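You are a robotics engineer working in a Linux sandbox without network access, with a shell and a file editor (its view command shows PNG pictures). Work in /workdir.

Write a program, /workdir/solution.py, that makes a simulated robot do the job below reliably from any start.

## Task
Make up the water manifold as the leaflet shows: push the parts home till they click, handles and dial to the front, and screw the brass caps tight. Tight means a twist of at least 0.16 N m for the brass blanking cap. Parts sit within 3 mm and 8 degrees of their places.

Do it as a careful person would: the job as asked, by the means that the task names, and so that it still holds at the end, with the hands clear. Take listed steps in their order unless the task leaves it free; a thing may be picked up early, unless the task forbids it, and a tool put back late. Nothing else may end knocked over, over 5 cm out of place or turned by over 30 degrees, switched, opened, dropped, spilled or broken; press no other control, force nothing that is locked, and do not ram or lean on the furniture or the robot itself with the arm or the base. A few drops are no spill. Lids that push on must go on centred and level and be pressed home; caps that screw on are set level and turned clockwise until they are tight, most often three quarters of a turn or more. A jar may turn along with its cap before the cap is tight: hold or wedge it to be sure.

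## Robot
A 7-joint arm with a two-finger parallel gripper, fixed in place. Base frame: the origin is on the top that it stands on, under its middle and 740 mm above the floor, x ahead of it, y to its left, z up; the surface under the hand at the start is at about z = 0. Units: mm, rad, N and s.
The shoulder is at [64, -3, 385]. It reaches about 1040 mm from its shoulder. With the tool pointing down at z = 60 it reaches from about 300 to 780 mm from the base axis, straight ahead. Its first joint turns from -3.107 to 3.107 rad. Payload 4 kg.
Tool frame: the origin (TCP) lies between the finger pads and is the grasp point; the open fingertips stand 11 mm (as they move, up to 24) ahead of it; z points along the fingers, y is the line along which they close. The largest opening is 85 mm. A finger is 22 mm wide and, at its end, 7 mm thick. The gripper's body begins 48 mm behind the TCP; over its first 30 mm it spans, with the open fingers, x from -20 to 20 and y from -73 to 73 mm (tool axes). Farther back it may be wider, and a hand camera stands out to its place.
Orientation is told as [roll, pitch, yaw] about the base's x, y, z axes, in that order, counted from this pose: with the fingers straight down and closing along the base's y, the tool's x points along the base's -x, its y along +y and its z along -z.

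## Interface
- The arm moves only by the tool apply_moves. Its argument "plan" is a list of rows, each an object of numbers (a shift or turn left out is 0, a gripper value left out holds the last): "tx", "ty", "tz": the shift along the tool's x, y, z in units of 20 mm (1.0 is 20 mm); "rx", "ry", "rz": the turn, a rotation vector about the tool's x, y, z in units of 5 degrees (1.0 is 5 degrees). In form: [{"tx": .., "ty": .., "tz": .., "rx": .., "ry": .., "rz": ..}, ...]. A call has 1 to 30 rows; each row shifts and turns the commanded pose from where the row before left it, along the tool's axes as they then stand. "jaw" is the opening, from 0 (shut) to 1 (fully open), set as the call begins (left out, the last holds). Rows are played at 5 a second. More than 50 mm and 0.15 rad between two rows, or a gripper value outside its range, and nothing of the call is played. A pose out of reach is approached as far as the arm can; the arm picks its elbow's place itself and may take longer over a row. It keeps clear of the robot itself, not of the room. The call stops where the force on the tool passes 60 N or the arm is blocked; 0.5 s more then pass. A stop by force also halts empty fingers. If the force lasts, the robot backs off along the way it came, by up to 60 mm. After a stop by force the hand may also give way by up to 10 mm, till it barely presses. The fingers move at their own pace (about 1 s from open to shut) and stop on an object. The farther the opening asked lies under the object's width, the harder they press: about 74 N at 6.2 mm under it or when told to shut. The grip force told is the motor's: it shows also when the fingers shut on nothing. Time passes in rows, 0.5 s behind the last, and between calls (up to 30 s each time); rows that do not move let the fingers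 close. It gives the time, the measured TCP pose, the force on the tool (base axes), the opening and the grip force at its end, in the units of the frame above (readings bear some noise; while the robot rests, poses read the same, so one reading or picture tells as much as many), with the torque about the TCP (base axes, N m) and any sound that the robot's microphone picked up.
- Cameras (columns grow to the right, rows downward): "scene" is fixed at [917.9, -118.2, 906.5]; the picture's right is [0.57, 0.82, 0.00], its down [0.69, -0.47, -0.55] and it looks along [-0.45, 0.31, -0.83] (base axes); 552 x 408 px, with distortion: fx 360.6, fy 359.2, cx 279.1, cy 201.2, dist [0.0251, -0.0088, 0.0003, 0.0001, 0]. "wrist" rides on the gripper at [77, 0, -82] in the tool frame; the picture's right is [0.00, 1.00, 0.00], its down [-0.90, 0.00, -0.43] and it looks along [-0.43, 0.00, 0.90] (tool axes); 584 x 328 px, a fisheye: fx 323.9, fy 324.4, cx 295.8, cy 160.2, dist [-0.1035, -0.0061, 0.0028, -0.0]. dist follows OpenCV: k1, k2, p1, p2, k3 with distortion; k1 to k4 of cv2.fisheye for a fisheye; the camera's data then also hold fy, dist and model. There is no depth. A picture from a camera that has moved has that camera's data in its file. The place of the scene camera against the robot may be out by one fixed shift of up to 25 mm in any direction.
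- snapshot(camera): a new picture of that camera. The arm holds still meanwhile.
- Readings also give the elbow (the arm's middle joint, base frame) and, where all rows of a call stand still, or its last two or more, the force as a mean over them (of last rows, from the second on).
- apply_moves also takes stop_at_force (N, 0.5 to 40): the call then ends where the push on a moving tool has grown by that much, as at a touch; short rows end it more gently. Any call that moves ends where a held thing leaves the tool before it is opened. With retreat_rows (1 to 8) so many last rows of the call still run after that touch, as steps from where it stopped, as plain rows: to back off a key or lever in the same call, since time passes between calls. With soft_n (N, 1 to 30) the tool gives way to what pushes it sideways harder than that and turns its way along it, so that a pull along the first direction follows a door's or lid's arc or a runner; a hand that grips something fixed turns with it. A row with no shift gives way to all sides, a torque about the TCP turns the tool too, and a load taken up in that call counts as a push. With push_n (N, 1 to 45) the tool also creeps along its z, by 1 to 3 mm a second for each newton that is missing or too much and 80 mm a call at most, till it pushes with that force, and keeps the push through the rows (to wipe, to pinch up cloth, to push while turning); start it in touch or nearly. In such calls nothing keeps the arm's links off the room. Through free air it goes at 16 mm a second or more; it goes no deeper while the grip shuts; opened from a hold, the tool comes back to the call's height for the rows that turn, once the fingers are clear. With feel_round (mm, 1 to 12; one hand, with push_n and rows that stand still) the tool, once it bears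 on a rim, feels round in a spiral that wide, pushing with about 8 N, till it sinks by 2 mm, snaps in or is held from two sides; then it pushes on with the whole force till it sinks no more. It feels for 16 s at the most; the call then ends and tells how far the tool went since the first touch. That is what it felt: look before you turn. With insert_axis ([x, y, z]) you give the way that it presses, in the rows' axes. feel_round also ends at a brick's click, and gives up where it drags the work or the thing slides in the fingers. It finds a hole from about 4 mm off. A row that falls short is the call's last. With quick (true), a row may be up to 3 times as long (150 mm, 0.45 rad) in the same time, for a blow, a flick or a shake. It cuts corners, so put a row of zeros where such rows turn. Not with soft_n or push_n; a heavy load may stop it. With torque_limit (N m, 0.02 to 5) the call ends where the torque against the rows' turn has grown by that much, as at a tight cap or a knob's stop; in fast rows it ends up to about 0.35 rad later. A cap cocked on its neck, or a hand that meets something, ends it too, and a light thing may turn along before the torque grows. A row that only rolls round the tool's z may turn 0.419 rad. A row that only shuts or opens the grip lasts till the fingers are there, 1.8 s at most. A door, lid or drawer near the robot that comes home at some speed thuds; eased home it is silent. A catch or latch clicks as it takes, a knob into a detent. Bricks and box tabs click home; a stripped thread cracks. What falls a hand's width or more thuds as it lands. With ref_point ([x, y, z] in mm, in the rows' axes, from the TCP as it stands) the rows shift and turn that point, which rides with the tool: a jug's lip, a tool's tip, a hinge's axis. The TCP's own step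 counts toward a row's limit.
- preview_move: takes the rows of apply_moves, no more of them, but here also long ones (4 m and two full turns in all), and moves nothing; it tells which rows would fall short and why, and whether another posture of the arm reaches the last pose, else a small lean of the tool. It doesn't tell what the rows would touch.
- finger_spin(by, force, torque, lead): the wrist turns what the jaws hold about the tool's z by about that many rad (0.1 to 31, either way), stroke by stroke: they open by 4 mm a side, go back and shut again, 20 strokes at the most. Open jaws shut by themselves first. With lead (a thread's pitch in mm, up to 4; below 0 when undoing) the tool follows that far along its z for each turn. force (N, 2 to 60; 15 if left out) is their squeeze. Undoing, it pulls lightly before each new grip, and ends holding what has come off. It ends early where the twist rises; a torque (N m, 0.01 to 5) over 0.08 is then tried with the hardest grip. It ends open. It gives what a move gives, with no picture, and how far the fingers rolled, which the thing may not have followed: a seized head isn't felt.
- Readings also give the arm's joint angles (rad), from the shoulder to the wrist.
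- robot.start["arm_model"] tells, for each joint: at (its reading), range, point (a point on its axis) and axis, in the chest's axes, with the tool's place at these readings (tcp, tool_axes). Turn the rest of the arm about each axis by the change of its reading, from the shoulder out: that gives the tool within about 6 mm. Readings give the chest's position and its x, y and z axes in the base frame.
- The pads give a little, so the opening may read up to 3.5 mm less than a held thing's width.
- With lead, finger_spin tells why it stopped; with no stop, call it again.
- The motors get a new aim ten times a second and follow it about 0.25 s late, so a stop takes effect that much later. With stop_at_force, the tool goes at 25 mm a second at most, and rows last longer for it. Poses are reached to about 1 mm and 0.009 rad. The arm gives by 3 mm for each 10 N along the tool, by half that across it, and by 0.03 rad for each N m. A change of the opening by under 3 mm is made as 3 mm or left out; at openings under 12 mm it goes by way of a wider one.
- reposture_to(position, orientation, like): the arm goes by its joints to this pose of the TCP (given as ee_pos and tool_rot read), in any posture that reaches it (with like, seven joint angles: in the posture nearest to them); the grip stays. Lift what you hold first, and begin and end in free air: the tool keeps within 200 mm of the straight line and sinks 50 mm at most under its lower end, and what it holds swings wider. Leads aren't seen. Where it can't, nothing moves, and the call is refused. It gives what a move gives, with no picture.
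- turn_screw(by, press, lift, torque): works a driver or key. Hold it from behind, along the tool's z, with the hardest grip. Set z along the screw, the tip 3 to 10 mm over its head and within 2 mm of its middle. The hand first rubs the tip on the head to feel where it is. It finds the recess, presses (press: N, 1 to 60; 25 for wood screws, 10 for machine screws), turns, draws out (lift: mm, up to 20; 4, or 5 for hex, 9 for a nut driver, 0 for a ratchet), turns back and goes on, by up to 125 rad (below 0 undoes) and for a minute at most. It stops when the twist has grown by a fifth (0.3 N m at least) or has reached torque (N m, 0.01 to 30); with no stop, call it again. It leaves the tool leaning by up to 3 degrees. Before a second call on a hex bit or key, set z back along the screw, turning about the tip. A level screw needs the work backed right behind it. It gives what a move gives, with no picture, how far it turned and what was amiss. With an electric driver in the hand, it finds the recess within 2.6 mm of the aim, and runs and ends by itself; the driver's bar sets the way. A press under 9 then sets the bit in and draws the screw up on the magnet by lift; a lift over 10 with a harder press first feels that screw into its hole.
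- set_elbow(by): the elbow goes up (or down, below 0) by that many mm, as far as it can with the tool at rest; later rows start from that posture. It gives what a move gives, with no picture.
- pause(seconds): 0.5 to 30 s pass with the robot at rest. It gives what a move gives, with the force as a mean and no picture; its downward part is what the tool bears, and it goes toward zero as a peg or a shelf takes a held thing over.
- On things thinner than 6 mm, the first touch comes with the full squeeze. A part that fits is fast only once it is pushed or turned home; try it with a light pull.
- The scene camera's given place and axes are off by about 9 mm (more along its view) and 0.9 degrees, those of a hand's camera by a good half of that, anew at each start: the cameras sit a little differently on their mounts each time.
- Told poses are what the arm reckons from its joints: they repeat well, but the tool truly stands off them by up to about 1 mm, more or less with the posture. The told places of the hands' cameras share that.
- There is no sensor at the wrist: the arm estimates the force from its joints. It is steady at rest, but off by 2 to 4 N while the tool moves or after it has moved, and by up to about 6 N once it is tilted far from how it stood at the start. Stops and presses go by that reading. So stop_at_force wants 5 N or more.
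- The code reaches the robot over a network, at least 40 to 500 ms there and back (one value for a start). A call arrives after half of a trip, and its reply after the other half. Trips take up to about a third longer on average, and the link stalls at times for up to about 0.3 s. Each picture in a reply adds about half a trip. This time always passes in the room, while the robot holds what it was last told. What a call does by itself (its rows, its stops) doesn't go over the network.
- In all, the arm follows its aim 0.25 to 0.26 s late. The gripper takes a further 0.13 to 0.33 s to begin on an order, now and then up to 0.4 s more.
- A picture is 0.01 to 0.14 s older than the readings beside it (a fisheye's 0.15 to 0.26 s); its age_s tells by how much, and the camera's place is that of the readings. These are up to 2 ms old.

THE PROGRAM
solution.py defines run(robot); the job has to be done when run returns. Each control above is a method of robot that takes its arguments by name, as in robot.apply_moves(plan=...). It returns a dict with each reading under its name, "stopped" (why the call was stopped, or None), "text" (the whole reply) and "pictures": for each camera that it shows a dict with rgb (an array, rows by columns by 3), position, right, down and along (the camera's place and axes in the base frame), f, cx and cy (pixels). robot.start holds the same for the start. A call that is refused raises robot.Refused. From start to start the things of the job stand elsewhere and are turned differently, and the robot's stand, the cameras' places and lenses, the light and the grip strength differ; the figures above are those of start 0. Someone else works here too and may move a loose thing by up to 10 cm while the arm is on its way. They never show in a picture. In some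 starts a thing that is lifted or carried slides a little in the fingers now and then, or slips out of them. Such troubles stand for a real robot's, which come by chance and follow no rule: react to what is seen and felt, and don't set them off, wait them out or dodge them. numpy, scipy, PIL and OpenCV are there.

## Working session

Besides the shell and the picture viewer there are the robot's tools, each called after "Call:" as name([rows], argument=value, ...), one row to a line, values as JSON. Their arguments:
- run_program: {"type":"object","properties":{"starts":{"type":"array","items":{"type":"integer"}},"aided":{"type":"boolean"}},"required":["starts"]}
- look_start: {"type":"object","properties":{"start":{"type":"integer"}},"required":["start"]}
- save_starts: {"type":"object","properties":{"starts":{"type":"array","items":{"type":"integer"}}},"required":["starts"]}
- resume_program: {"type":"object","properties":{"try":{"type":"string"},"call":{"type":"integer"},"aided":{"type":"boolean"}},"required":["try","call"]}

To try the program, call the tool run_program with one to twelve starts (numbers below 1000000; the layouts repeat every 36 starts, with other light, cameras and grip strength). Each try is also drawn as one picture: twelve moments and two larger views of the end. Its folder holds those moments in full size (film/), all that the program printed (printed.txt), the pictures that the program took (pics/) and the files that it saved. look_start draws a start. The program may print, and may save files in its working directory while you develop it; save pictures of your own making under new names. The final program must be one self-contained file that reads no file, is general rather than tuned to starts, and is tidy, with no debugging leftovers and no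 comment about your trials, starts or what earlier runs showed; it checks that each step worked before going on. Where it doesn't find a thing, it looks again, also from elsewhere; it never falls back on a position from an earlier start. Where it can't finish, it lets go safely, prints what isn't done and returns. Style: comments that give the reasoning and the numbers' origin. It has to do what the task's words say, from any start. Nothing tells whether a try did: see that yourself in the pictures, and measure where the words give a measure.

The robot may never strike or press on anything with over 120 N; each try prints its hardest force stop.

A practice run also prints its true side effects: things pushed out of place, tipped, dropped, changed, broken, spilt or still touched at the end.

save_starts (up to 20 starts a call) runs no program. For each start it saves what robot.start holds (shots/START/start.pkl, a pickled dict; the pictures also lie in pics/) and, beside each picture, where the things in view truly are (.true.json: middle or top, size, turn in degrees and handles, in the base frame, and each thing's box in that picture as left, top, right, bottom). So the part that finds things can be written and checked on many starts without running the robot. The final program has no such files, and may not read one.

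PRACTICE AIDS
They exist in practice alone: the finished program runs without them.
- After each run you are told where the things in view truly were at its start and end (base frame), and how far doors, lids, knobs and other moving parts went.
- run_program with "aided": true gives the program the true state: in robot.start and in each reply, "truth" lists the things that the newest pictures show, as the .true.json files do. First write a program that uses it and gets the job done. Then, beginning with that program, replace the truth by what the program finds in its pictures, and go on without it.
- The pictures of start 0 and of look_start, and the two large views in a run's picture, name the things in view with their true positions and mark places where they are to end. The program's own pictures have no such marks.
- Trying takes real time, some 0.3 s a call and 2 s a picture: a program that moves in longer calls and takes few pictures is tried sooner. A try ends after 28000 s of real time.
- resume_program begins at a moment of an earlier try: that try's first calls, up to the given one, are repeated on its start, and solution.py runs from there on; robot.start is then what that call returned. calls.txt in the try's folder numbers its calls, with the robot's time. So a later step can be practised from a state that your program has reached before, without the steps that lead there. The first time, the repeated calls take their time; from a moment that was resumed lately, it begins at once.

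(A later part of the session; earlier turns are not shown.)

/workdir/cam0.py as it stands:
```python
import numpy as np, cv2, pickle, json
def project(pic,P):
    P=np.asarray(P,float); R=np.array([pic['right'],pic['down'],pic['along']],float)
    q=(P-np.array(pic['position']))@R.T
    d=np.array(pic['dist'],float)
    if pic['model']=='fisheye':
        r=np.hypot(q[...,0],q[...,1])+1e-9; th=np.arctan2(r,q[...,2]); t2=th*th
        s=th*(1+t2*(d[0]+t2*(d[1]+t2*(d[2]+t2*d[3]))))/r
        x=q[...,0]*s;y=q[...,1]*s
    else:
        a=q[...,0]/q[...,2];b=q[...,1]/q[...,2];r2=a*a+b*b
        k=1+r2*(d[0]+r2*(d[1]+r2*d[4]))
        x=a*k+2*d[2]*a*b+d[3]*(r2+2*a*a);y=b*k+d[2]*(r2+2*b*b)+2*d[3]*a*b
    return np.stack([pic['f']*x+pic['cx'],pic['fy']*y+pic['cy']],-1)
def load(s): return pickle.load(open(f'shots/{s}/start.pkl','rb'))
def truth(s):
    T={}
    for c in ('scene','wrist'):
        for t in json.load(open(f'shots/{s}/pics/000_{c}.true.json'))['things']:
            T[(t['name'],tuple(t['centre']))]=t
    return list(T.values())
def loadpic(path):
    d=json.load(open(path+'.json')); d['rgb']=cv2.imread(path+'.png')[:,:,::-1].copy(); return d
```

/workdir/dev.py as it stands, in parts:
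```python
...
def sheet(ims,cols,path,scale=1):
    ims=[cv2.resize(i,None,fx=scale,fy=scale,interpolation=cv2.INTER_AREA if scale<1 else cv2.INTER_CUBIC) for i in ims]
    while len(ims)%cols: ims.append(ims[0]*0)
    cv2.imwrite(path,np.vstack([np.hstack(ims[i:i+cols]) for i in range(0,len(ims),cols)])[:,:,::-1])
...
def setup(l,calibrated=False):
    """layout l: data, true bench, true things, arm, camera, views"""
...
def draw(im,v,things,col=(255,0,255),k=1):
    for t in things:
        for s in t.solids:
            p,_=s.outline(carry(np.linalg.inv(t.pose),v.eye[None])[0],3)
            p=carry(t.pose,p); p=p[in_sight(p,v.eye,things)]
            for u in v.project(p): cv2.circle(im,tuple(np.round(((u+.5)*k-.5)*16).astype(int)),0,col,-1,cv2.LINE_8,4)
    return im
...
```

```bash
cd /workdir && cat src/s3_vis.py && cat dev.py
```

```text
# ---------------------------------------------------------------------------- pictures

# How each colour looks beside the bench's wood, which takes out exposure and colour cast.  A row
# is a share, then mean and spread of three log ratios: brightness, red to green, blue to green.
# The figures are the clusters that the things' pixels form in light, in shade and in glare.
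COLOURS = {
    "bench": [(0.60, 0.0, 0.12, 0.0, 0.018, 0.0, 0.026), (0.20, -0.3, 0.3, 0.02, 0.022, -0.02, 0.035),
              (0.17, 0.13, 0.12, -0.04, 0.022, 0.06, 0.032), (0.02, -1.0, 0.5, 0.0, 0.05, 0.0, 0.07)],
    "white": [(0.8, 0.42, 0.18, -0.17, 0.03, 0.24, 0.036), (0.2, -0.1, 0.28, -0.11, 0.05, 0.16, 0.06)],
    "dark": [(0.8, -0.55, 0.42, -0.17, 0.032, 0.25, 0.038), (0.2, -1.4, 0.35, -0.05, 0.07, 0.08, 0.1)],
    "brass": [(0.45, -0.4, 0.4, 0.03, 0.055, -0.41, 0.09), (0.4, -0.9, 0.35, 0.17, 0.07, -0.68, 0.17),
              (0.15, 0.55, 0.13, -0.15, 0.06, -0.08, 0.22)],
    "copper": [(0.45, -0.8, 0.25, 0.53, 0.07, -0.52, 0.13), (0.4, -0.65, 0.35, 0.35, 0.1, -0.27, 0.12),
               (0.15, -2.1, 0.4, 0.66, 0.22, 0.0, 0.25)],
    "blue": [(0.6, -0.35, 0.3, -0.6, 0.12, 0.78, 0.09), (0.4, -0.3, 0.45, -0.36, 0.1, 0.6, 0.11)],
    "red": [(0.5, -0.85, 0.35, 0.9, 0.16, 0.07, 0.1), (0.5, -0.2, 0.3, 0.47, 0.22, 0.19, 0.06)],
    "green": [(0.65, -0.75, 0.35, -0.76, 0.15, -0.29, 0.1), (0.35, -0.2, 0.3, -0.5, 0.14, -0.05, 0.11)],
}
ANY_COLOUR = 0.06       # density of a colour that is none of these


def log_colours(rgb):
    """Brightness and the two colour ratios; 8 counts are added to calm the noise in the dark."""
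    logs = np.log(rgb.astype(np.float32) + 8)
    return np.stack([logs.mean(-1), logs[..., 0] - logs[..., 1], logs[..., 2] - logs[..., 1]], -1)


def colour_evidence(rgb, wood):
    """For each colour an image that runs from -1 (surely not) to 1 (surely so)."""
    logs = log_colours(cv2.GaussianBlur(rgb.astype(np.float32), (0, 0), 0.6))
    # The exposure changes from picture to picture, so the wood's brightness is read from each.
    is_wood = np.abs(logs[..., 1:] - wood).max(-1) < 0.06
    level = np.median(logs[is_wood, 0]) if is_wood.mean() > 0.05 else np.log(150)
    grain = (1.2 * np.exp(-logs[..., :1])) ** 2
    logs -= np.r_[level, wood].astype(np.float32)
    density = {}
    for colour, rows in COLOURS.items():
        density[colour] = 0
        for share, *figures in rows:
            variance = np.float32(figures[1::2]) ** 2 + grain
            exponent = ((logs - np.float32(figures[0::2])) ** 2 / variance).sum(-1)
            density[colour] += share * np.exp(-exponent / 2) / np.sqrt((2 * np.pi) ** 3 * variance.prod(-1))
    evidence = {}
    for colour, own in density.items():
        other = ANY_COLOUR + (density["bench"] if colour != "bench" else 0)
        evidence[colour] = ((own - other) / (own + other)).astype(np.float32)
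    return evidence


def edge_tensor(rgb):
    """Products of the colour gradients (xx, xy, yy) over the local brightness."""
    image = cv2.GaussianBlur(rgb.astype(np.float32), (0, 0), 0.7)
    light = cv2.GaussianBlur(image.mean(-1), (0, 0), 5)[..., None] + 25
    # Shadows and highlights change the brightness alone, so a change of hue counts for more.
    image = 2.5 * image - 1.9 * image.mean(-1, keepdims=True)
    gx, gy = (cv2.Scharr(image, -1, *order) / (32 * light) for order in ((1, 0), (0, 1)))
    return np.dstack([(gx * gx).sum(-1), (gx * gy).sum(-1), (gy * gy).sum(-1)])


def told_pose(picture):
    """The camera's pose as the robot tells it: x to the right, y down, z along the view."""
    return frame(picture["position"], picture["along"], np.array(picture["right"], float))


class View:
    """A picture of the wrist camera.  The camera's mount is shared, so a calibration reaches all views."""

    def __init__(self, picture, camera, width):
        self.camera, self.told = camera, told_pose(picture)
        self.rgb = np.asarray(picture["rgb"])
        self.usable = camera.image_circle.copy()
        hand = hand_points(width)
        for side in (1, -1):
            finger = carry(np.linalg.inv(camera.in_tool @ camera.mount), hand[(hand[:, 2] > -60) & (side * hand[:, 1] > 0)])
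            hull = cv2.convexHull(camera.pixels(finger).round().astype(np.int32))
            cv2.fillConvexPoly(self.usable, hull, 0)
            cv2.polylines(self.usable, [hull], True, 0, 21)

    def evidence(self):
        return {colour: image * self.usable for colour, image in colour_evidence(self.rgb, self.camera.wood).items()}

    def edges(self):
        return edge_tensor(self.rgb) * self.usable[..., None]

    @property
    def pose(self):
        return self.told @ self.camera.mount

    @property
    def eye(self):
        return self.pose[:3, 3]

    def project(self, points):
        return self.camera.pixels(carry(np.linalg.inv(self.pose), points))

    def sample(self, image, points):
        """The image's values where the points show, and 0 outside of the picture."""
        pixels = self.project(points).astype(np.float32)
        table = np.resize(pixels, (pixels.size // 2048 + 1, 1024, 2))       # remap wants short rows
        values = cv2.remap(image, table, None, cv2.INTER_LINEAR).reshape(-1, *image.shape[2:])
        return values[:pixels.size // 2].reshape(pixels.shape[:-1] + image.shape[2:])

    def uncovered(self, things, grow):
        """A mask of the usable pixels on which none of the things shows."""
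        rays = self.camera.rays[::2, ::2] @ self.pose[:3, :3].T
        free = np.ones(rays.shape[:2], np.float32)
        for thing in things:
            free.flat[np.isfinite(thing.entry(self.eye, rays.reshape(-1, 3), grow))] = 0
        return self.usable * cv2.resize(free, self.usable.shape[::-1])


class Camera:
    """The wrist camera.  mount is its true pose relative to the told one, wood the bench's hue."""

    def __init__(self, arm):
        picture = arm.reading["pictures"]["wrist"]
        self.arm, self.mount, self.wood = arm, np.eye(4), None
        self.in_tool = np.linalg.inv(arm.measured) @ told_pose(picture)
        self.focus, self.centre = np.array([picture["f"], picture["fy"]]), np.array([picture["cx"], picture["cy"]])
        self.bend = np.r_[np.array(picture["dist"])[::-1], 1]
        offsets = (np.dstack(np.indices(np.shape(picture["rgb"])[:2])[::-1]) - self.centre + 1e-6) / self.focus
        radius, angles = np.linalg.norm(offsets, axis=-1), np.linspace(0, 1.35, 300)
        angle = np.interp(radius, angles * np.polyval(self.bend, angles ** 2), angles)
        self.rays = np.dstack([unit(offsets) * np.sin(angle)[..., None], np.cos(angle)])
        # The lens lights the picture up to 0.88 focal lengths from its middle.
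        self.image_circle = (radius < 0.86).astype(np.float32)
        self.image_circle[[0, -1]] = 0

    def pixels(self, points):
        """Pixels of points in the camera's frame, by OpenCV's fisheye model."""
        off_axis = np.hypot(points[..., 0], points[..., 1]) + 1e-9
        angle = np.minimum(np.arctan2(off_axis, points[..., 2]), 1.35)
        return points[..., :2] * (angle * np.polyval(self.bend, angle ** 2) / off_axis)[..., None] * self.focus + self.centre

    def shoot(self):
        # A picture is up to 0.26 s old, so the arm has to have stood still for that long.
        self.arm.call("pause", seconds=0.5)
        return View(self.arm.robot.snapshot(camera="wrist")["pictures"]["wrist"], self, self.arm.width)

    def learn_wood(self, views):
        """Of all that shows in pictures from above, the wood is the only large thing that is warm in hue."""
        logs = np.concatenate([log_colours(view.rgb[view.usable > 0]) for view in views])
        hues = logs[logs[:, 0] > np.median(logs[:, 0]) - 0.2, 1:]
        warmth = hues[:, 0] - hues[:, 1]
        self.wood = np.median(hues[warmth > np.percentile(warmth, 70)], axis=0)
        for reach in (0.12, 0.08, 0.08):
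            self.wood = np.median(hues[np.abs(hues - self.wood).max(-1) < reach], axis=0)

    def viewpoints(self, target, distance, sight, spin):
        """Tool poses that aim the camera at the target, the nearest to the wished sight and spin first."""
        to_tool, options = np.linalg.inv(self.in_tool), []
        around = frame(target, sight, X + 0.01 * Y)
        for off, side in [(0, 0)] + list(itertools.product((15, 30, 45), range(0, 360, 45))):
            for roll in range(0, 360, 20):
                pose = around @ turn(Z * side * DEG) @ turn(X * off * DEG) @ turn(Z * (roll - side) * DEG)
                tool = pose @ shift(-Z * distance) @ to_tool
                cost = strain(tool) + 3 * off * DEG + 2 * max(0, lean_of(tool) - 30 * DEG)
                if cost < np.inf:
                    options.append((cost + 0.8 * abs(to_polar(tool)[5] - spin), tool))
        for _, tool in sorted(options, key=lambda option: option[0]):
            if (self.arm.clearance([tool], OPEN)[0] >= 20 and carry(tool, hand_points(OPEN))[:, 2].min() > 20
                    and in_sight(target[None], (tool @ self.in_tool)[:3, 3], self.arm.obstacles(), slack=50)[0]):
                yield tool

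    def look(self, target, distance, sight=-Z, spin=None):
        """Takes a picture of the target from about this distance."""
        if spin is None:
            spin = np.clip(to_polar(self.arm.pose)[5], -1.5, 1.5)
        for tool in itertools.islice(self.viewpoints(np.array(target, float), distance, sight, spin), 0, 36, 3):
            try:
                self.arm.go(tool, OPEN)
            except NoWay:
                continue
            return self.shoot()
        raise NoWay("no place from which to look")


# ---------------------------------------------------------------------------- matching models

def cast(thing, eye, step):
    """Points on the thing as an eye in its frame sees it, by colour; "bench" is a halo round it."""
    across = frame(thing.bounds.pose[:3, 3], thing.bounds.pose[:3, 3] - eye, X + 0.1 * Y + 0.01 * Z)
    corners = carry(np.linalg.inv(across) @ thing.bounds.pose, lattice(*zip(-thing.bounds.half, thing.bounds.half)))
    distance = np.linalg.norm(across[:3, 3] - eye)
    reach = np.abs(corners[:, :2] * distance / np.maximum(distance + corners[:, 2:], distance / 3)).max(0) + 12
    rays = unit(carry(across, lattice(*(np.arange(step / 2 - r, r, step) for r in reach), [0])) - eye)
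    depths = np.array([solid.entry(eye, rays) for solid in thing.solids])
    depth, colours = depths.min(0), np.array([solid.colour or "" for solid in thing.solids])[depths.argmin(0)]
    inner, outer = (np.min([s.entry(eye, rays, grow) for s in thing.solids if s.colour], axis=0) for grow in (3, 9))
    halo = np.isinf(inner) & np.isfinite(outer)
    faces = {"bench": eye + rays[halo] * (outer[halo, None] + 9)}
    for colour in set(colours[np.isfinite(depth)]) - {""}:
        hit = np.isfinite(depth) & (colours == colour)
        faces[colour] = eye + rays[hit] * depth[hit, None]
    return faces


class Sketch:
    """How a thing would show in a view: coloured points on its faces and points on its outline."""

    def __init__(self, thing, view, others):
        self.view, pose = view, thing.pose
        eye = carry(np.linalg.inv(pose), view.eye[None])[0]
        pixel = np.linalg.norm(thing.middle - view.eye) / view.camera.focus[0]
        step = max(pixel, np.sqrt(np.prod(np.sort(thing.bounds.half)[1:]) / 250))

        def shows(points, hiders):
            points = carry(pose, points)
            return in_sight(points, view.eye, hiders) & (view.sample(view.usable, points) > 0.9)

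        faces = cast(thing, eye, step)
        whole = sum(len(points) for colour, points in faces.items() if colour != "bench")
        self.faces = {colour: points[shows(points, others)] for colour, points in faces.items()}
        self.halo = self.faces.pop("bench")
        self.count = sum(map(len, self.faces.values()))
        self.share = self.count / max(whole, 1)
        self.area = self.count * (step / pixel) ** 2            # in pixels
        points, tangents = map(np.concatenate, zip(*(s.outline(eye, 1.5 * step) for s in thing.solids)))
        seen = shows(points, others + [thing]) & (thing.distance(points) > -0.1)
        self.outline = points[seen]
        along = view.project(carry(pose, self.outline + tangents[seen])) - view.project(carry(pose, self.outline))
        self.length = np.linalg.norm(along, axis=1) + 1e-9
        ny, nx = along.T / self.length * [[-1], [1]]
        self.across = np.c_[nx * nx, 2 * nx * ny, ny * ny]

    def colour_match(self, poses):
        """From -1 to 1: how well the picture's colours bear out the thing at each of the poses."""
        view = self.view
        total = sum(view.sample(view.evidence[c], carry(poses, p)).sum(-1) for c, p in self.faces.items())
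        return total / max(self.count, 1)

    def halo_match(self, poses):
        return self.view.sample(self.view.evidence["bench"], carry(poses, self.halo)).sum(-1) / max(len(self.halo), 1)

    def edge_match(self, poses):
        """From 0 to about 1: how well the picture's edges follow the outline."""
        tensor = self.view.sample(self.view.edges, carry(poses, self.outline))
        across = np.maximum((tensor * self.across).sum(-1), 0)
        strength = np.log1p(across / (0.002 + tensor[..., 0] + tensor[..., 2] - across).clip(0.002)) / 3
        return strength @ self.length / max(self.length.sum(), 1e-9)

    def match(self, poses):
        return self.colour_match(poses) + 0.3 * self.halo_match(poses) + self.edge_match(poses)


def refine(thing, views, others, reach, finest=0.15):
    """Moves the thing to where it matches the views best, within reach (x, y, z, yaw), coarse to fine.

    Returns the mean colour match and edge match there, and the area in pixels on which they rest.
    """
    step = np.array(reach, float) / 2
    for level in itertools.count():
        if level in (0, 2):
            sketches = [s for s in (Sketch(thing, view, others) for view in views) if s.count > 8 and s.share > 0.25]
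            if not sketches:
                return -1, 0, 0
            weights = np.array([s.area for s in sketches]) / sum(s.area for s in sketches)
        offsets = lattice(*(np.arange(-2, 3) * s if s else [0] for s in step))
        turns = {a: shift(thing.middle) @ turn(Z * a) @ shift(-thing.middle) @ thing.pose for a in set(offsets[:, 3])}
        poses = np.array([turns[a] for a in offsets[:, 3]])
        poses[:, :3, 3] += offsets[:, :3]
        scores = weights @ [s.match(poses) for s in sketches]
        thing.pose = poses[np.argmax(scores - 1e-6 * np.abs(offsets).sum(1))]
        if step[:3].max() <= finest:
            return (weights @ [s.colour_match(thing.pose) for s in sketches],
                    weights @ [s.edge_match(thing.pose) for s in sketches], sum(s.area for s in sketches))
        step /= 2
# offline helpers
import sys,time,pickle,json,glob,os
def load_src(parts=('s1_model','s2_arm','s3_vis','s4_plan','s5_job')):
    g={}
    for p in parts:
        f=f'/workdir/src/{p}.py'
        if os.path.exists(f): exec(compile(open(f).read(),f,'exec'),g)
    return g
globals().update({k:v for k,v in load_src().items() if not k.startswith('__')})
exec(open('/workdir/src/d_truth.py').read())
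import cam0
np.set_printoptions(precision=2,suppress=True,linewidth=170)
class FakeRobot:
    class Refused(Exception): pass
    def __init__(s,start): s.start=start
def layout(s):
    f=f'/workdir/truth/{s%36}.json'
    return json.load(open(f)) if os.path.exists(f) else cam0.truth(s%36)
def data(run):
    d=pickle.load(open((glob.glob(f'/workdir/runs/{run}*/data.pkl') or sorted(glob.glob(f'/workdir/runs/*_start{run}/data.pkl')))[-1],'rb'))
    for s in d['shots']: s['pic']['rgb']=cv2.imdecode(s['pic']['png'],1)[:,:,::-1].copy()
    return d
def sheet(ims,cols,path,scale=1):
    ims=[cv2.resize(i,None,fx=scale,fy=scale,interpolation=cv2.INTER_AREA if scale<1 else cv2.INTER_CUBIC) for i in ims]
    while len(ims)%cols: ims.append(ims[0]*0)
    cv2.imwrite(path,np.vstack([np.hstack(ims[i:i+cols]) for i in range(0,len(ims),cols)])[:,:,::-1])
RUNS={int(k):v for k,v in json.load(open('/workdir/truth/runs.json')).items()}
def setup(l,calibrated=False):
    """layout l: data, true bench, true things, arm, camera, views"""
    d=data(RUNS[l]); st=dict(d['start']); st['pictures']=cam0.load(l)['pictures']
    B,W=true_world(layout(l)); arm=Arm(FakeRobot(st),lambda:W); cam=Camera(arm)
    arm.reading=dict(st); arm.reading['pictures']={'wrist':d['shots'][0]['pic']}; cam=Camera(arm)
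    cam.in_tool=frame((76.9,0,-81.2),(-0.432,0,0.902),Y)
    if calibrated: cam.mount=mount_of(MOUNTS[l])
    views=[]
    for s in d['shots']:
        v=View(s['pic'],cam,s['width']); v.label=s['label']; views.append(v)
    cam.learn_wood(views[:2])
    return d,B,W,arm,cam,views
def draw(im,v,things,col=(255,0,255),k=1):
    for t in things:
        for s in t.solids:
            p,_=s.outline(carry(np.linalg.inv(t.pose),v.eye[None])[0],3)
            p=carry(t.pose,p); p=p[in_sight(p,v.eye,things)]
            for u in v.project(p): cv2.circle(im,tuple(np.round(((u+.5)*k-.5)*16).astype(int)),0,col,-1,cv2.LINE_8,4)
    return im
MOUNTS={int(k):np.array(v) for k,v in json.load(open('/workdir/truth/mounts.json')).items()}
def mount_of(m): return shift(m[:3])@turn(m[3:6])
```

```bash
cd /workdir && cat src/s4_plan.py && cat src/d_truth.py && cat src/d_proxy.py && cat src/d_gather.py && cat build.sh
```

```text
# ---------------------------------------------------------------------------- holds and places

HOVER = 90              # the hand waits this far behind a hold, where the camera sees the part well
BENCH_GAP = 2           # left between the fingertips and the bench


class Hold:
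    """A tool pose that grips a part; part_pose is the part's pose, maybe taken end for end."""

    def __init__(self, tool, part_pose, width, cost, exact):
        self.tool, self.part_pose, self.width, self.cost = tool, part_pose, width, cost
        self.exact = exact          # the jaws square the part up well enough to fit it from this hold
        self.opening = None

    @property
    def hover(self):
        return self.tool @ shift(-Z * HOVER)

    def tool_for(self, part_pose):
        return part_pose @ np.linalg.inv(self.part_pose) @ self.tool


def leaning_tools(closing, lean):
    """Both tool orientations that close along a level direction and lean about it."""
    z = -Z * np.cos(lean) - np.cross(closing, Z) * np.sin(lean)
    return [frame((0, 0, 0), z, np.cross(side * closing, z)) for side in (1, -1)]


def upright_holds(part, pose):
    """Holds from above on a part that stands on one of its ends."""
    width, depth = part.top_hold
    upside_down = pose[2, 2] < 0
    if upside_down and part.kind == "valve":
        width, depth = 27, 18
    top = carry(pose, np.array([Z * (0 if upside_down else part.length)]))[0]
    # The gauge is held by its two faces, the round parts from any side.
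    bearings = [yaw_of(pose)] if part.kind == "gauge" else np.arange(0, 180, 15) * DEG
    for bearing, lean in itertools.product(bearings, np.arange(-60, 61, 15) * DEG):
        for tool in leaning_tools(np.array([np.cos(bearing), np.sin(bearing), 0]), lean):
            tip = top + (tool[:3, 2] - Z) * depth / 2
            tip[2] = max(tip[2], BENCH_GAP + 11 * abs(np.sin(lean)))
            yield Hold(shift(tip) @ tool @ shift(-Z * fingertip(width)), pose, width, abs(lean) * 3, True)


def lying_holds(part, pose):
    """Holds on a lying part.  Leaning towards its upper end lets the hand stand it up."""
    along, width, offset = part.lying_hold
    axis = unit(pose[:3, 2] * [1, 1, 0])
    across = np.cross(Z, axis)
    middle = pose[:3, 3] + axis * along + across * offset * np.sign(across @ pose[:3, 0])
    ways = [(across, middle, width, True)]
    if part.kind == "gauge":
        ways += [(turn(Z * a * DEG)[:3, :3] @ across, middle, width, False) for a in (-50, -25, 25, 50)]
    elif part.length < 70:
        ways.append((axis, pose[:3, 3] + axis * part.length / 2, part.length, False))
    for (closing, middle, width, exact), lean in itertools.product(ways, np.arange(-60, 66, 5) * DEG):
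        for tool in leaning_tools(closing, lean):
            # The pads' lowest corners come down beside the place that is to be held.
            tip = (middle + 11 * tool[:3, 2]) * [1, 1, 0] + Z * (BENCH_GAP + 11 * abs(np.sin(lean)))
            if part.kind == "cap":
                tip[2] += 4
            cost = max(0, abs(lean) - 50 * DEG) * 4 + (0 if exact else 1)
            yield Hold(shift(tip) @ tool @ shift(-Z * fingertip(width)), pose, width, cost, exact)


def holds(part, pose):
    if abs(pose[2, 2]) > 0.5:
        return list(upright_holds(part, pose))
    ends = [pose, pose @ upside_down(part.length)] if part.reversible else [pose]
    return [hold for end in ends for hold in lying_holds(part, end)]


class Planner:
    """Chooses how to hold a part and where to take it."""

    def __init__(self, arm):
        self.arm = arm

    def is_free(self, tools, opening, part, margin):
        lowest = carry(np.array(tools), hand_points(opening))[..., 2].min()
        return lowest > BENCH_GAP - 1 and self.arm.clearance(tools, opening, ignore=[part], limit=margin).min() >= margin

    def free_holds(self, part, candidates, margin):
        """The holds that the hand can come down to and lift from, with cost and opening, cheapest first."""
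        found = []
        for hold in candidates:
            hold.cost += max(strain(hold.tool), strain(hold.hover), strain(shift(Z * 40) @ hold.tool))
            way = [hold.tool @ shift(-Z * back) for back in (0, 20, 45, HOVER)]
            way += [shift(Z * up) @ hold.tool for up in (20, 45)]
            for extra, cost in ((20, 0), (11, 1)):
                hold.opening = min(hold.width + extra, OPEN)
                if hold.cost < np.inf and self.is_free(way, hold.opening, part, margin):
                    hold.cost += cost
                    found.append(hold)
                    break
        return sorted(found, key=lambda hold: hold.cost)

    def placings(self, part, hold, poses, margin):
        """Of (cost, pose) pairs those to which the hold can bring the part, with the arm's cost added."""
        options = []
        for cost, placed in poses:
            tool = hold.tool_for(placed)
            spin = to_polar(tool)[5]
            cost += strain(tool) + 4 * max(0, lean_of(tool) - 45 * DEG)
            options.append((cost + 0.25 * abs(spin - to_polar(hold.tool)[5]) + 0.3 * abs(spin), placed))
        for cost, placed in sorted(options, key=lambda option: option[0]):
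            way = [shift(Z * up) @ hold.tool_for(placed) for up in (1, 15, 35, 60)]
            if cost < np.inf and self.is_free(way, min(hold.width + 12, OPEN), part, margin):
                yield cost, placed

    def rehearse(self, part, hold, places, start):
        """The first of the places that the arm can go through with, and its state there; or None."""
        arm = self.arm
        try:
            angles = arm.plan(*start, hold.hover, hold.opening)[1]
        except NoWay:
            return None
        way = straight(hold.hover, hold.tool, 30)
        states = arm.joints.track(angles, way, elbow_up=False)
        if len(states) < len(way):
            return None
        load = carry(np.linalg.inv(hold.tool) @ hold.part_pose, part.skin)
        for placed in places:
            above = shift(Z * 35) @ hold.tool_for(placed)
            try:
                angles = arm.plan(hold.tool, states[-1][0], above, hold.width, load, ignore=[part])[1]
            except NoWay:
                continue
            if arm.joints.track(angles, [hold.tool_for(placed)], elbow_up=False):
                return placed, (above, angles)
        return None

    def fitting(self, part, pose, seat, start, margin):
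        """A hold on the part at this pose, and the pose in which that puts it on its seat; or None."""
        # With more lean than this the hand would lie on the manifold.
        candidates = [h for h in holds(part, pose) if h.exact and lean_of(h.tool_for(seat)) < 71 * DEG]
        turns = [(1.0 * (part.has_front and angle != 0), seat @ turn(Z * angle * DEG)) for angle in range(0, 360, 15)]
        options = []
        for hold in self.free_holds(part, candidates, margin)[:24]:
            places = list(itertools.islice(self.placings(part, hold, turns, margin), 7))[::3]
            if places:
                options.append((hold.cost + places[0][0], hold, [placed for _, placed in places]))
        for _, hold, places in sorted(options, key=lambda option: option[0])[:8]:
            result = self.rehearse(part, hold, places, start)
            if result:
                return hold, result[0]
        return None

    def spots(self, part, bench):
        """Places round the manifold with room for a part and for the hand, the handiest first."""
        points = carry(bench, lattice(np.arange(-440, 450, 40), np.arange(-240, 250, 40), [20]))
        room = gaps([t for t in self.arm.obstacles() if t is not part], points, 130)
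        radius = np.hypot(*(points - SHOULDER)[:, :2].T)
        cost = np.abs(radius - 520) / 100 + (130 - room) / 30 + np.linalg.norm(points - part.middle, axis=1) / 500
        chosen = []
        for i in np.argsort(cost):
            if room[i] > 55 and all(np.linalg.norm(points[i] - other) > 100 for other in chosen):
                chosen.append(points[i])
        return [point * [1, 1, 0] for point in chosen[:6]]

    def resting(self, part, seat, bench, start, margin):
        """A hold and a place on the bench from which the part can then be fitted; or None."""
        candidates = self.free_holds(part, holds(part, part.pose), margin)
        for spot, hold in itertools.product(self.spots(part, bench), candidates[:4] + candidates[4:40:6]):
            poses = []
            for rest, yaw, roll in itertools.product(part.rests, range(0, 360, 30), range(0, 360, 30)):
                placed = shift(spot) @ turn(Z * yaw * DEG) @ part.rests[rest] @ turn(Z * roll * DEG)
                tool = hold.tool_for(placed)
                rolls = rest == "lying" and not part.has_front
                if rest in part.handy and (roll == 0 or rolls) and abs(tool[2, 1]) < 0.25 and lean_of(tool) < 66 * DEG:
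                    # The next hold is easiest with the part's upper end towards the robot.
                    poses.append((1 + placed[:3, 2] @ unit(spot - SHOULDER * [1, 1, 0]), placed))
            for _, placed in itertools.islice(self.placings(part, hold, poses, 8), 3):
                result = self.rehearse(part, hold, [placed], start)
                if result and self.fitting(part, placed, seat, result[1], 7):
                    return hold, placed
        return None

def true_bench(T):
    L=np.array([t['centre'][:2] for t in T if t['name'].startswith('long')]); S=np.array([t['centre'][:2] for t in T if t['name'].startswith('short')])
    d=S.mean(0)-L.mean(0); yaw=np.round(np.arctan2(d[1],d[0])/(np.pi/4))*np.pi/4
    c=np.r_[L,S].mean(0)
    return on_bench(c[0],c[1],yaw)@shift([267.5,-85,0])
def true_things(T):
    """model things from a truth list"""
    out=[]
    for t in T:
        n=t['name']; c=np.array(t['centre'],float); yaw=t['yaw']*DEG
        if 'pipe' in n:
            p=pipe(n.split()[0]+' pipe',96 if 'long' in n else 66); p.rest='racked'; g=on_bench(c[0],c[1],0)
        elif 'valve' in n:
            p=valve(n.split()[0]); p.rest='lying'; g=on_bench(c[0],c[1],yaw+np.pi/2)@shift([0,-7,0])
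        elif 'coupler' in n:
            p=coupler(); p.rest='lying'; g=on_bench(c[0],c[1],yaw+np.pi/2)
        elif 'cap' in n:
            p=cap(); p.rest='standing'; g=on_bench(c[0],c[1],0)
        elif 'gauge' in n:
            p=gauge(); p.rest='lying' if t['tilt']>45 else 'standing'; g=on_bench(c[0],c[1],yaw-np.pi/2)
        else:
            p=leaflet(); p.pose=on_bench(c[0],c[1],yaw); out.append(p); continue
        p.pose=g@p.rests[p.rest]; out.append(p)
    return out
def true_world(T):
    B=true_bench(T); m=manifold(); m.pose=B; w=walls(); w.pose=B
    rack=Thing('rack',[box((-120,-23,0),(120,23,28))],B@shift([-291.5,85,0]))
    th=true_things(T)
    if not any(t.name=='leaflet' for t in th):
        l=leaflet(); l.pose=B@on_bench(-10,300,0); th.append(l)
    return B,[m,w,rack,stand()]+th


import json, pickle, time
class Proxy:
    """dev only: logs calls, keeps truth and pictures"""
    def __init__(s, robot, verbose=False):
        s.r=robot; s.Refused=robot.Refused; s.start=robot.start; s.T={}; s.shots=[]; s.label=''; s.last=robot.start; s.verbose=verbose; s.n=0
        s.take(robot.start); s.now=[]
    def take(s, rep):
        tr=rep.get('truth')
        if not tr: return
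        if isinstance(tr,dict): tr=tr.get('things',sum([v for v in tr.values() if isinstance(v,list)],[]))
        s.now=tr
        for t in tr: s.T.setdefault((t['name'],tuple(np.round(np.array(t['centre'])/1))),t)
    def __getattr__(s,name):
        f=getattr(s.r,name)
        def g(**k):
            rep=f(**k); s.n+=1
            s.take(rep)
            if name=='snapshot':
                p=dict(rep['pictures']['wrist']); p['png']=cv2.imencode('.png',np.asarray(p.pop('rgb'))[:,:,::-1])[1]
                s.shots.append(dict(label=s.label,pic=p,width=s.last['gripper_width'],truth=list(s.now),n=s.n))
            elif 'ee_pos' in rep:
                s.last=rep
                if s.verbose or rep['stopped']:
                    o={a:b for a,b in k.items() if a!='plan'}
                    print('   #%d %.1f %s%s %s p=%s F=%s w=%.1f q=%s %s %s'%(s.n,rep['t'],name,len(k['plan']) if 'plan' in k else '',o or '',rep['ee_pos'],rep['ft_force'],rep['gripper_width'],np.round(rep['joint angles'],1).tolist(),rep.get('heard') or '',rep['stopped'] or ''))
            return rep
        return g
    def save(s):
        pickle.dump(dict(shots=s.shots,truth=list(s.T.values()),start={k:v for k,v in s.start.items() if k!='pictures'}),open('data.pkl','wb'))


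def run(robot):
    rb=Proxy(robot)
    try: gather(rb)
    finally: rb.save()
def gather(rb):
    W=[stand(),Thing('unseen',[box((-1500,-1500,0),(1500,1500,300))],np.eye(4))]
    arm=Arm(rb,lambda:W); cam=Camera(arm); pl=Planner(arm)
    def note(s): rb.label=s; None
    note('overview'); arm.go(from_polar(0,400,420,0,0,0)); views=[cam.shoot()]; arm.go(from_polar(0,330,420,0,-28*DEG,0)); views.append(cam.shoot())
    T=lambda:list(rb.T.values())
    B,W2=true_world(T()); W[:]=W2
    for spin in (0,-1.7,1.7):
        note('calib'); 
        b=to_polar(B@DOWN)[0]
        sight=(from_polar(b,400,0,0,0,spin)@cam.in_tool)[:3,2]
        try: views.append(cam.look(carry(B,np.array([[0,0,72.]]))[0],240,sight,spin))
        except Trouble as e: print('TROUBLE',rb.label,e)
        B,W2=true_world(T()); W[:]=W2
    cells=carry(B,lattice(np.arange(-560,571,30),np.arange(-300,341,30),[12]))
    fixed=lambda:[t for t in W if not isinstance(t,Part)]
    cells=cells[(gaps(fixed(),cells,20)>10)&(np.hypot(*(cells-SHOULDER)[:,:2].T)<920)]
    lf=[t for t in W if t.name=='leaflet'][0]; loc=carry(np.linalg.inv(lf.pose),cells)
    cells=cells[(np.abs(loc[:,0])>215)|(loc[:,1]<-100)]
    def unseen(cells,v):
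        ray=cells-v.eye; d=np.linalg.norm(ray,axis=1)
        ok=(v.sample(cv2.erode(v.usable,np.ones((21,21),np.uint8),borderValue=0),cells)>0)&(d<760)&(-ray[:,2]/d>np.cos(50*DEG))
        return cells[~(ok&sight_free(cells,v.eye,fixed()))]
    for v in views: cells=unseen(cells,v)
    for k in range(4):
        if len(cells)<12: break
        near=np.linalg.norm(cells[:,None]-cells,axis=-1)<200
        i=np.argmax(near.sum(1)-np.linalg.norm(cells-B[:3,3],axis=1)/5)
        target=cells[near[i]].mean(0)
        note('survey'); pass
        try: cells=unseen(cells,cam.look(target,500))
        except Trouble as e: print('TROUBLE',rb.label,e); cells=cells[~near[i]]
        B,W2=true_world(T()); W[:]=W2
    print('left',len(cells),'things',len(W))
    def seat(i,z): return B@shift([PORTS[i],0,z])@turn(-Z*np.pi/2)
    for n,i,z in [('short pipe',1,49),('blue valve',0,119),('red valve',1,89),('green valve',2,119),('coupler',3,89),('cap',1,152),('gauge',3,119)]:
        c=[t for t in W if t.name==n]
        if not c: print('ABSENT',n); continue
        p=c[0]; start=(arm.pose,arm.angles)
        r=pl.fitting(p,p.pose,seat(i,z),start,7) or pl.resting(p,seat(i,z),B,start,4)
        note('hover '+n)
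        try:
            if r: arm.go(r[0].hover,r[0].opening); cam.shoot()
            else: print('NO HOLD',n); cam.look(p.middle,220)
        except Trouble as e: print('TROUBLE',rb.label,e)
    note('end'); arm.move(shift(Z*60)@arm.pose)
#!/bin/sh
# build.sh OUT parts...
out=$1; shift
cat "$@" > $out
```

```bash
cd /workdir && cat > t18.py <<'EOF'
from dev import *
l=int(sys.argv[1])
d,B,W,arm,cam,views=setup(l,True)
print([v.label for v in views])
ims=[draw(v.rgb.copy(),v,[t for t in W if t.name not in('walls','stand')]) if len(sys.argv)>2 else v.rgb for v in views]
sheet(ims,3,'v/a.png')
EOF
python t18.py 7; cat truth/7.json | head -50; cat t17.py
```

```text
['overview', 'overview', 'calib', 'calib', 'calib', 'survey', 'survey', 'survey', 'hover short pipe', 'hover blue valve', 'hover red valve', 'hover green valve', 'hover coupler', 'hover cap', 'hover gauge']
[{"name": "long copper pipe", "centre": [80.0, 298.0, 54.0], "size": [15.0, 15.0, 96.0], "yaw": 0.0, "tilt": 0, "foot_top_z": [6.0, 102.0], "box": [420, -138, 468, -107]}, {"name": "short copper pipe", "centre": [224.0, 298.0, 39.0], "size": [15.0, 15.0, 66.0], "yaw": 0.0, "tilt": 0, "foot_top_z": [6.0, 72.0], "box": [439, -75, 475, -46]}, {"name": "long copper pipe", "centre": [128.0, 298.0, 54.0], "size": [15.0, 15.0, 96.0], "yaw": 0.0, "tilt": 0, "foot_top_z": [6.0, 102.0], "box": [417, -133, 488, -81]}, {"name": "short copper pipe", "centre": [176.0, 298.0, 39.0], "size": [15.0, 15.0, 66.0], "yaw": 0.0, "tilt": 0, "foot_top_z": [6.0, 72.0], "box": [433, -101, 473, -69]}, {"name": "blue service valve", "centre": [389.0, 84.0, 14.0], "size": [32.0, 40.0, 68.0], "yaw": 102.0, "tilt": 90, "foot_top_z": [-4.0, 33.0], "box": [282, 2, 321, 53]}, {"name": "red service valve", "centre": [575.0, 131.0, 14.0], "size":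 [32.0, 40.0, 68.0], "yaw": -107.0, "tilt": 90, "foot_top_z": [-4.0, 33.0], "box": [313, 133, 345, 182]}, {"name": "green service valve", "centre": [499.0, 55.0, 14.0], "size": [32.0, 40.0, 68.0], "yaw": -1.0, "tilt": 90, "foot_top_z": [-4.0, 33.0], "box": [253, 91, 305, 124]}, {"name": "brass blanking cap", "centre": [607.0, 338.0, 9.0], "size": [32.0, 32.0, 18.0], "yaw": -166.0, "tilt": 0, "foot_top_z": [0.0, 18.0], "box": [442, 165, 461, 187]}, {"name": "brass blanking cap", "centre": [782.0, 285.0, 9.0], "size": [32.0, 32.0, 18.0], "yaw": 27.0, "tilt": 0, "foot_top_z": [0.0, 18.0], "box": [395, 248, 412, 266]}, {"name": "brass blanking cap", "centre": [802.0, 161.0, 9.0], "size": [32.0, 32.0, 18.0], "yaw": 66.0, "tilt": 0, "foot_top_z": [0.0, 18.0], "box": [331, 258, 350, 277]}, {"name": "straight coupler", "centre": [260.0, 140.0, 13.0], "size": [27.0, 27.0, 56.0], "yaw": 71.0, "tilt": 90, "foot_top_z": [0.0, 27.0], "box": [325, -77, 363, -36]}, {"name": "test gauge", "centre": [357.0, 337.0, 12.0], "size": [50.0, 24.0, 96.0], "yaw": 26.0, "tilt": 90, "foot_top_z": [0.0, 24.0], "box": [438, 1, 502, 56]}, {"name": "manifold leaflet", "centre": [385.0, 520.0, 133.0], "size": [420.0, 193.0, 265.0], "yaw": 0.0, "tilt": 0, "foot_top_z": [0.0, 265.0]}]from dev import *
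S=pickle.load(open('/tmp/col.pkl','rb')); a=S['bench']
ims=[]; E=[]
for l in range(36):
    d,B,W,arm,cam,V=setup(l,True)
    m=np.median(a[a[:,6]==l,3:6],0); E.append(cam.wood-log_colours(m)[1:])
    if l in(0,4,11,27):
        for v in (V[1],V[-2],V[-1]):
            t=time.time(); e=v.evidence; t=time.time()-t
            o=np.zeros(v.rgb.shape); 
            for c,rgb in dict(bench=(90,70,50),dark=(120,0,160),white=(255,255,255),brass=(255,220,0),copper=(255,110,0),blue=(0,80,255),red=(255,0,0),green=(0,255,0)).items():
                w=np.clip(e[c],0,1)[...,None]; o=o*(1-w)+w*np.array(rgb)
            ims.append((v.rgb,o.astype(np.uint8)))
print(t,np.array(E).T.round(3).tolist())
sheet([x for i in range(0,len(ims),3) for x in [p[0] for p in ims[i:i+3]]+[p[1] for p in ims[i:i+3]]],3,'v/a.png',0.75)
```

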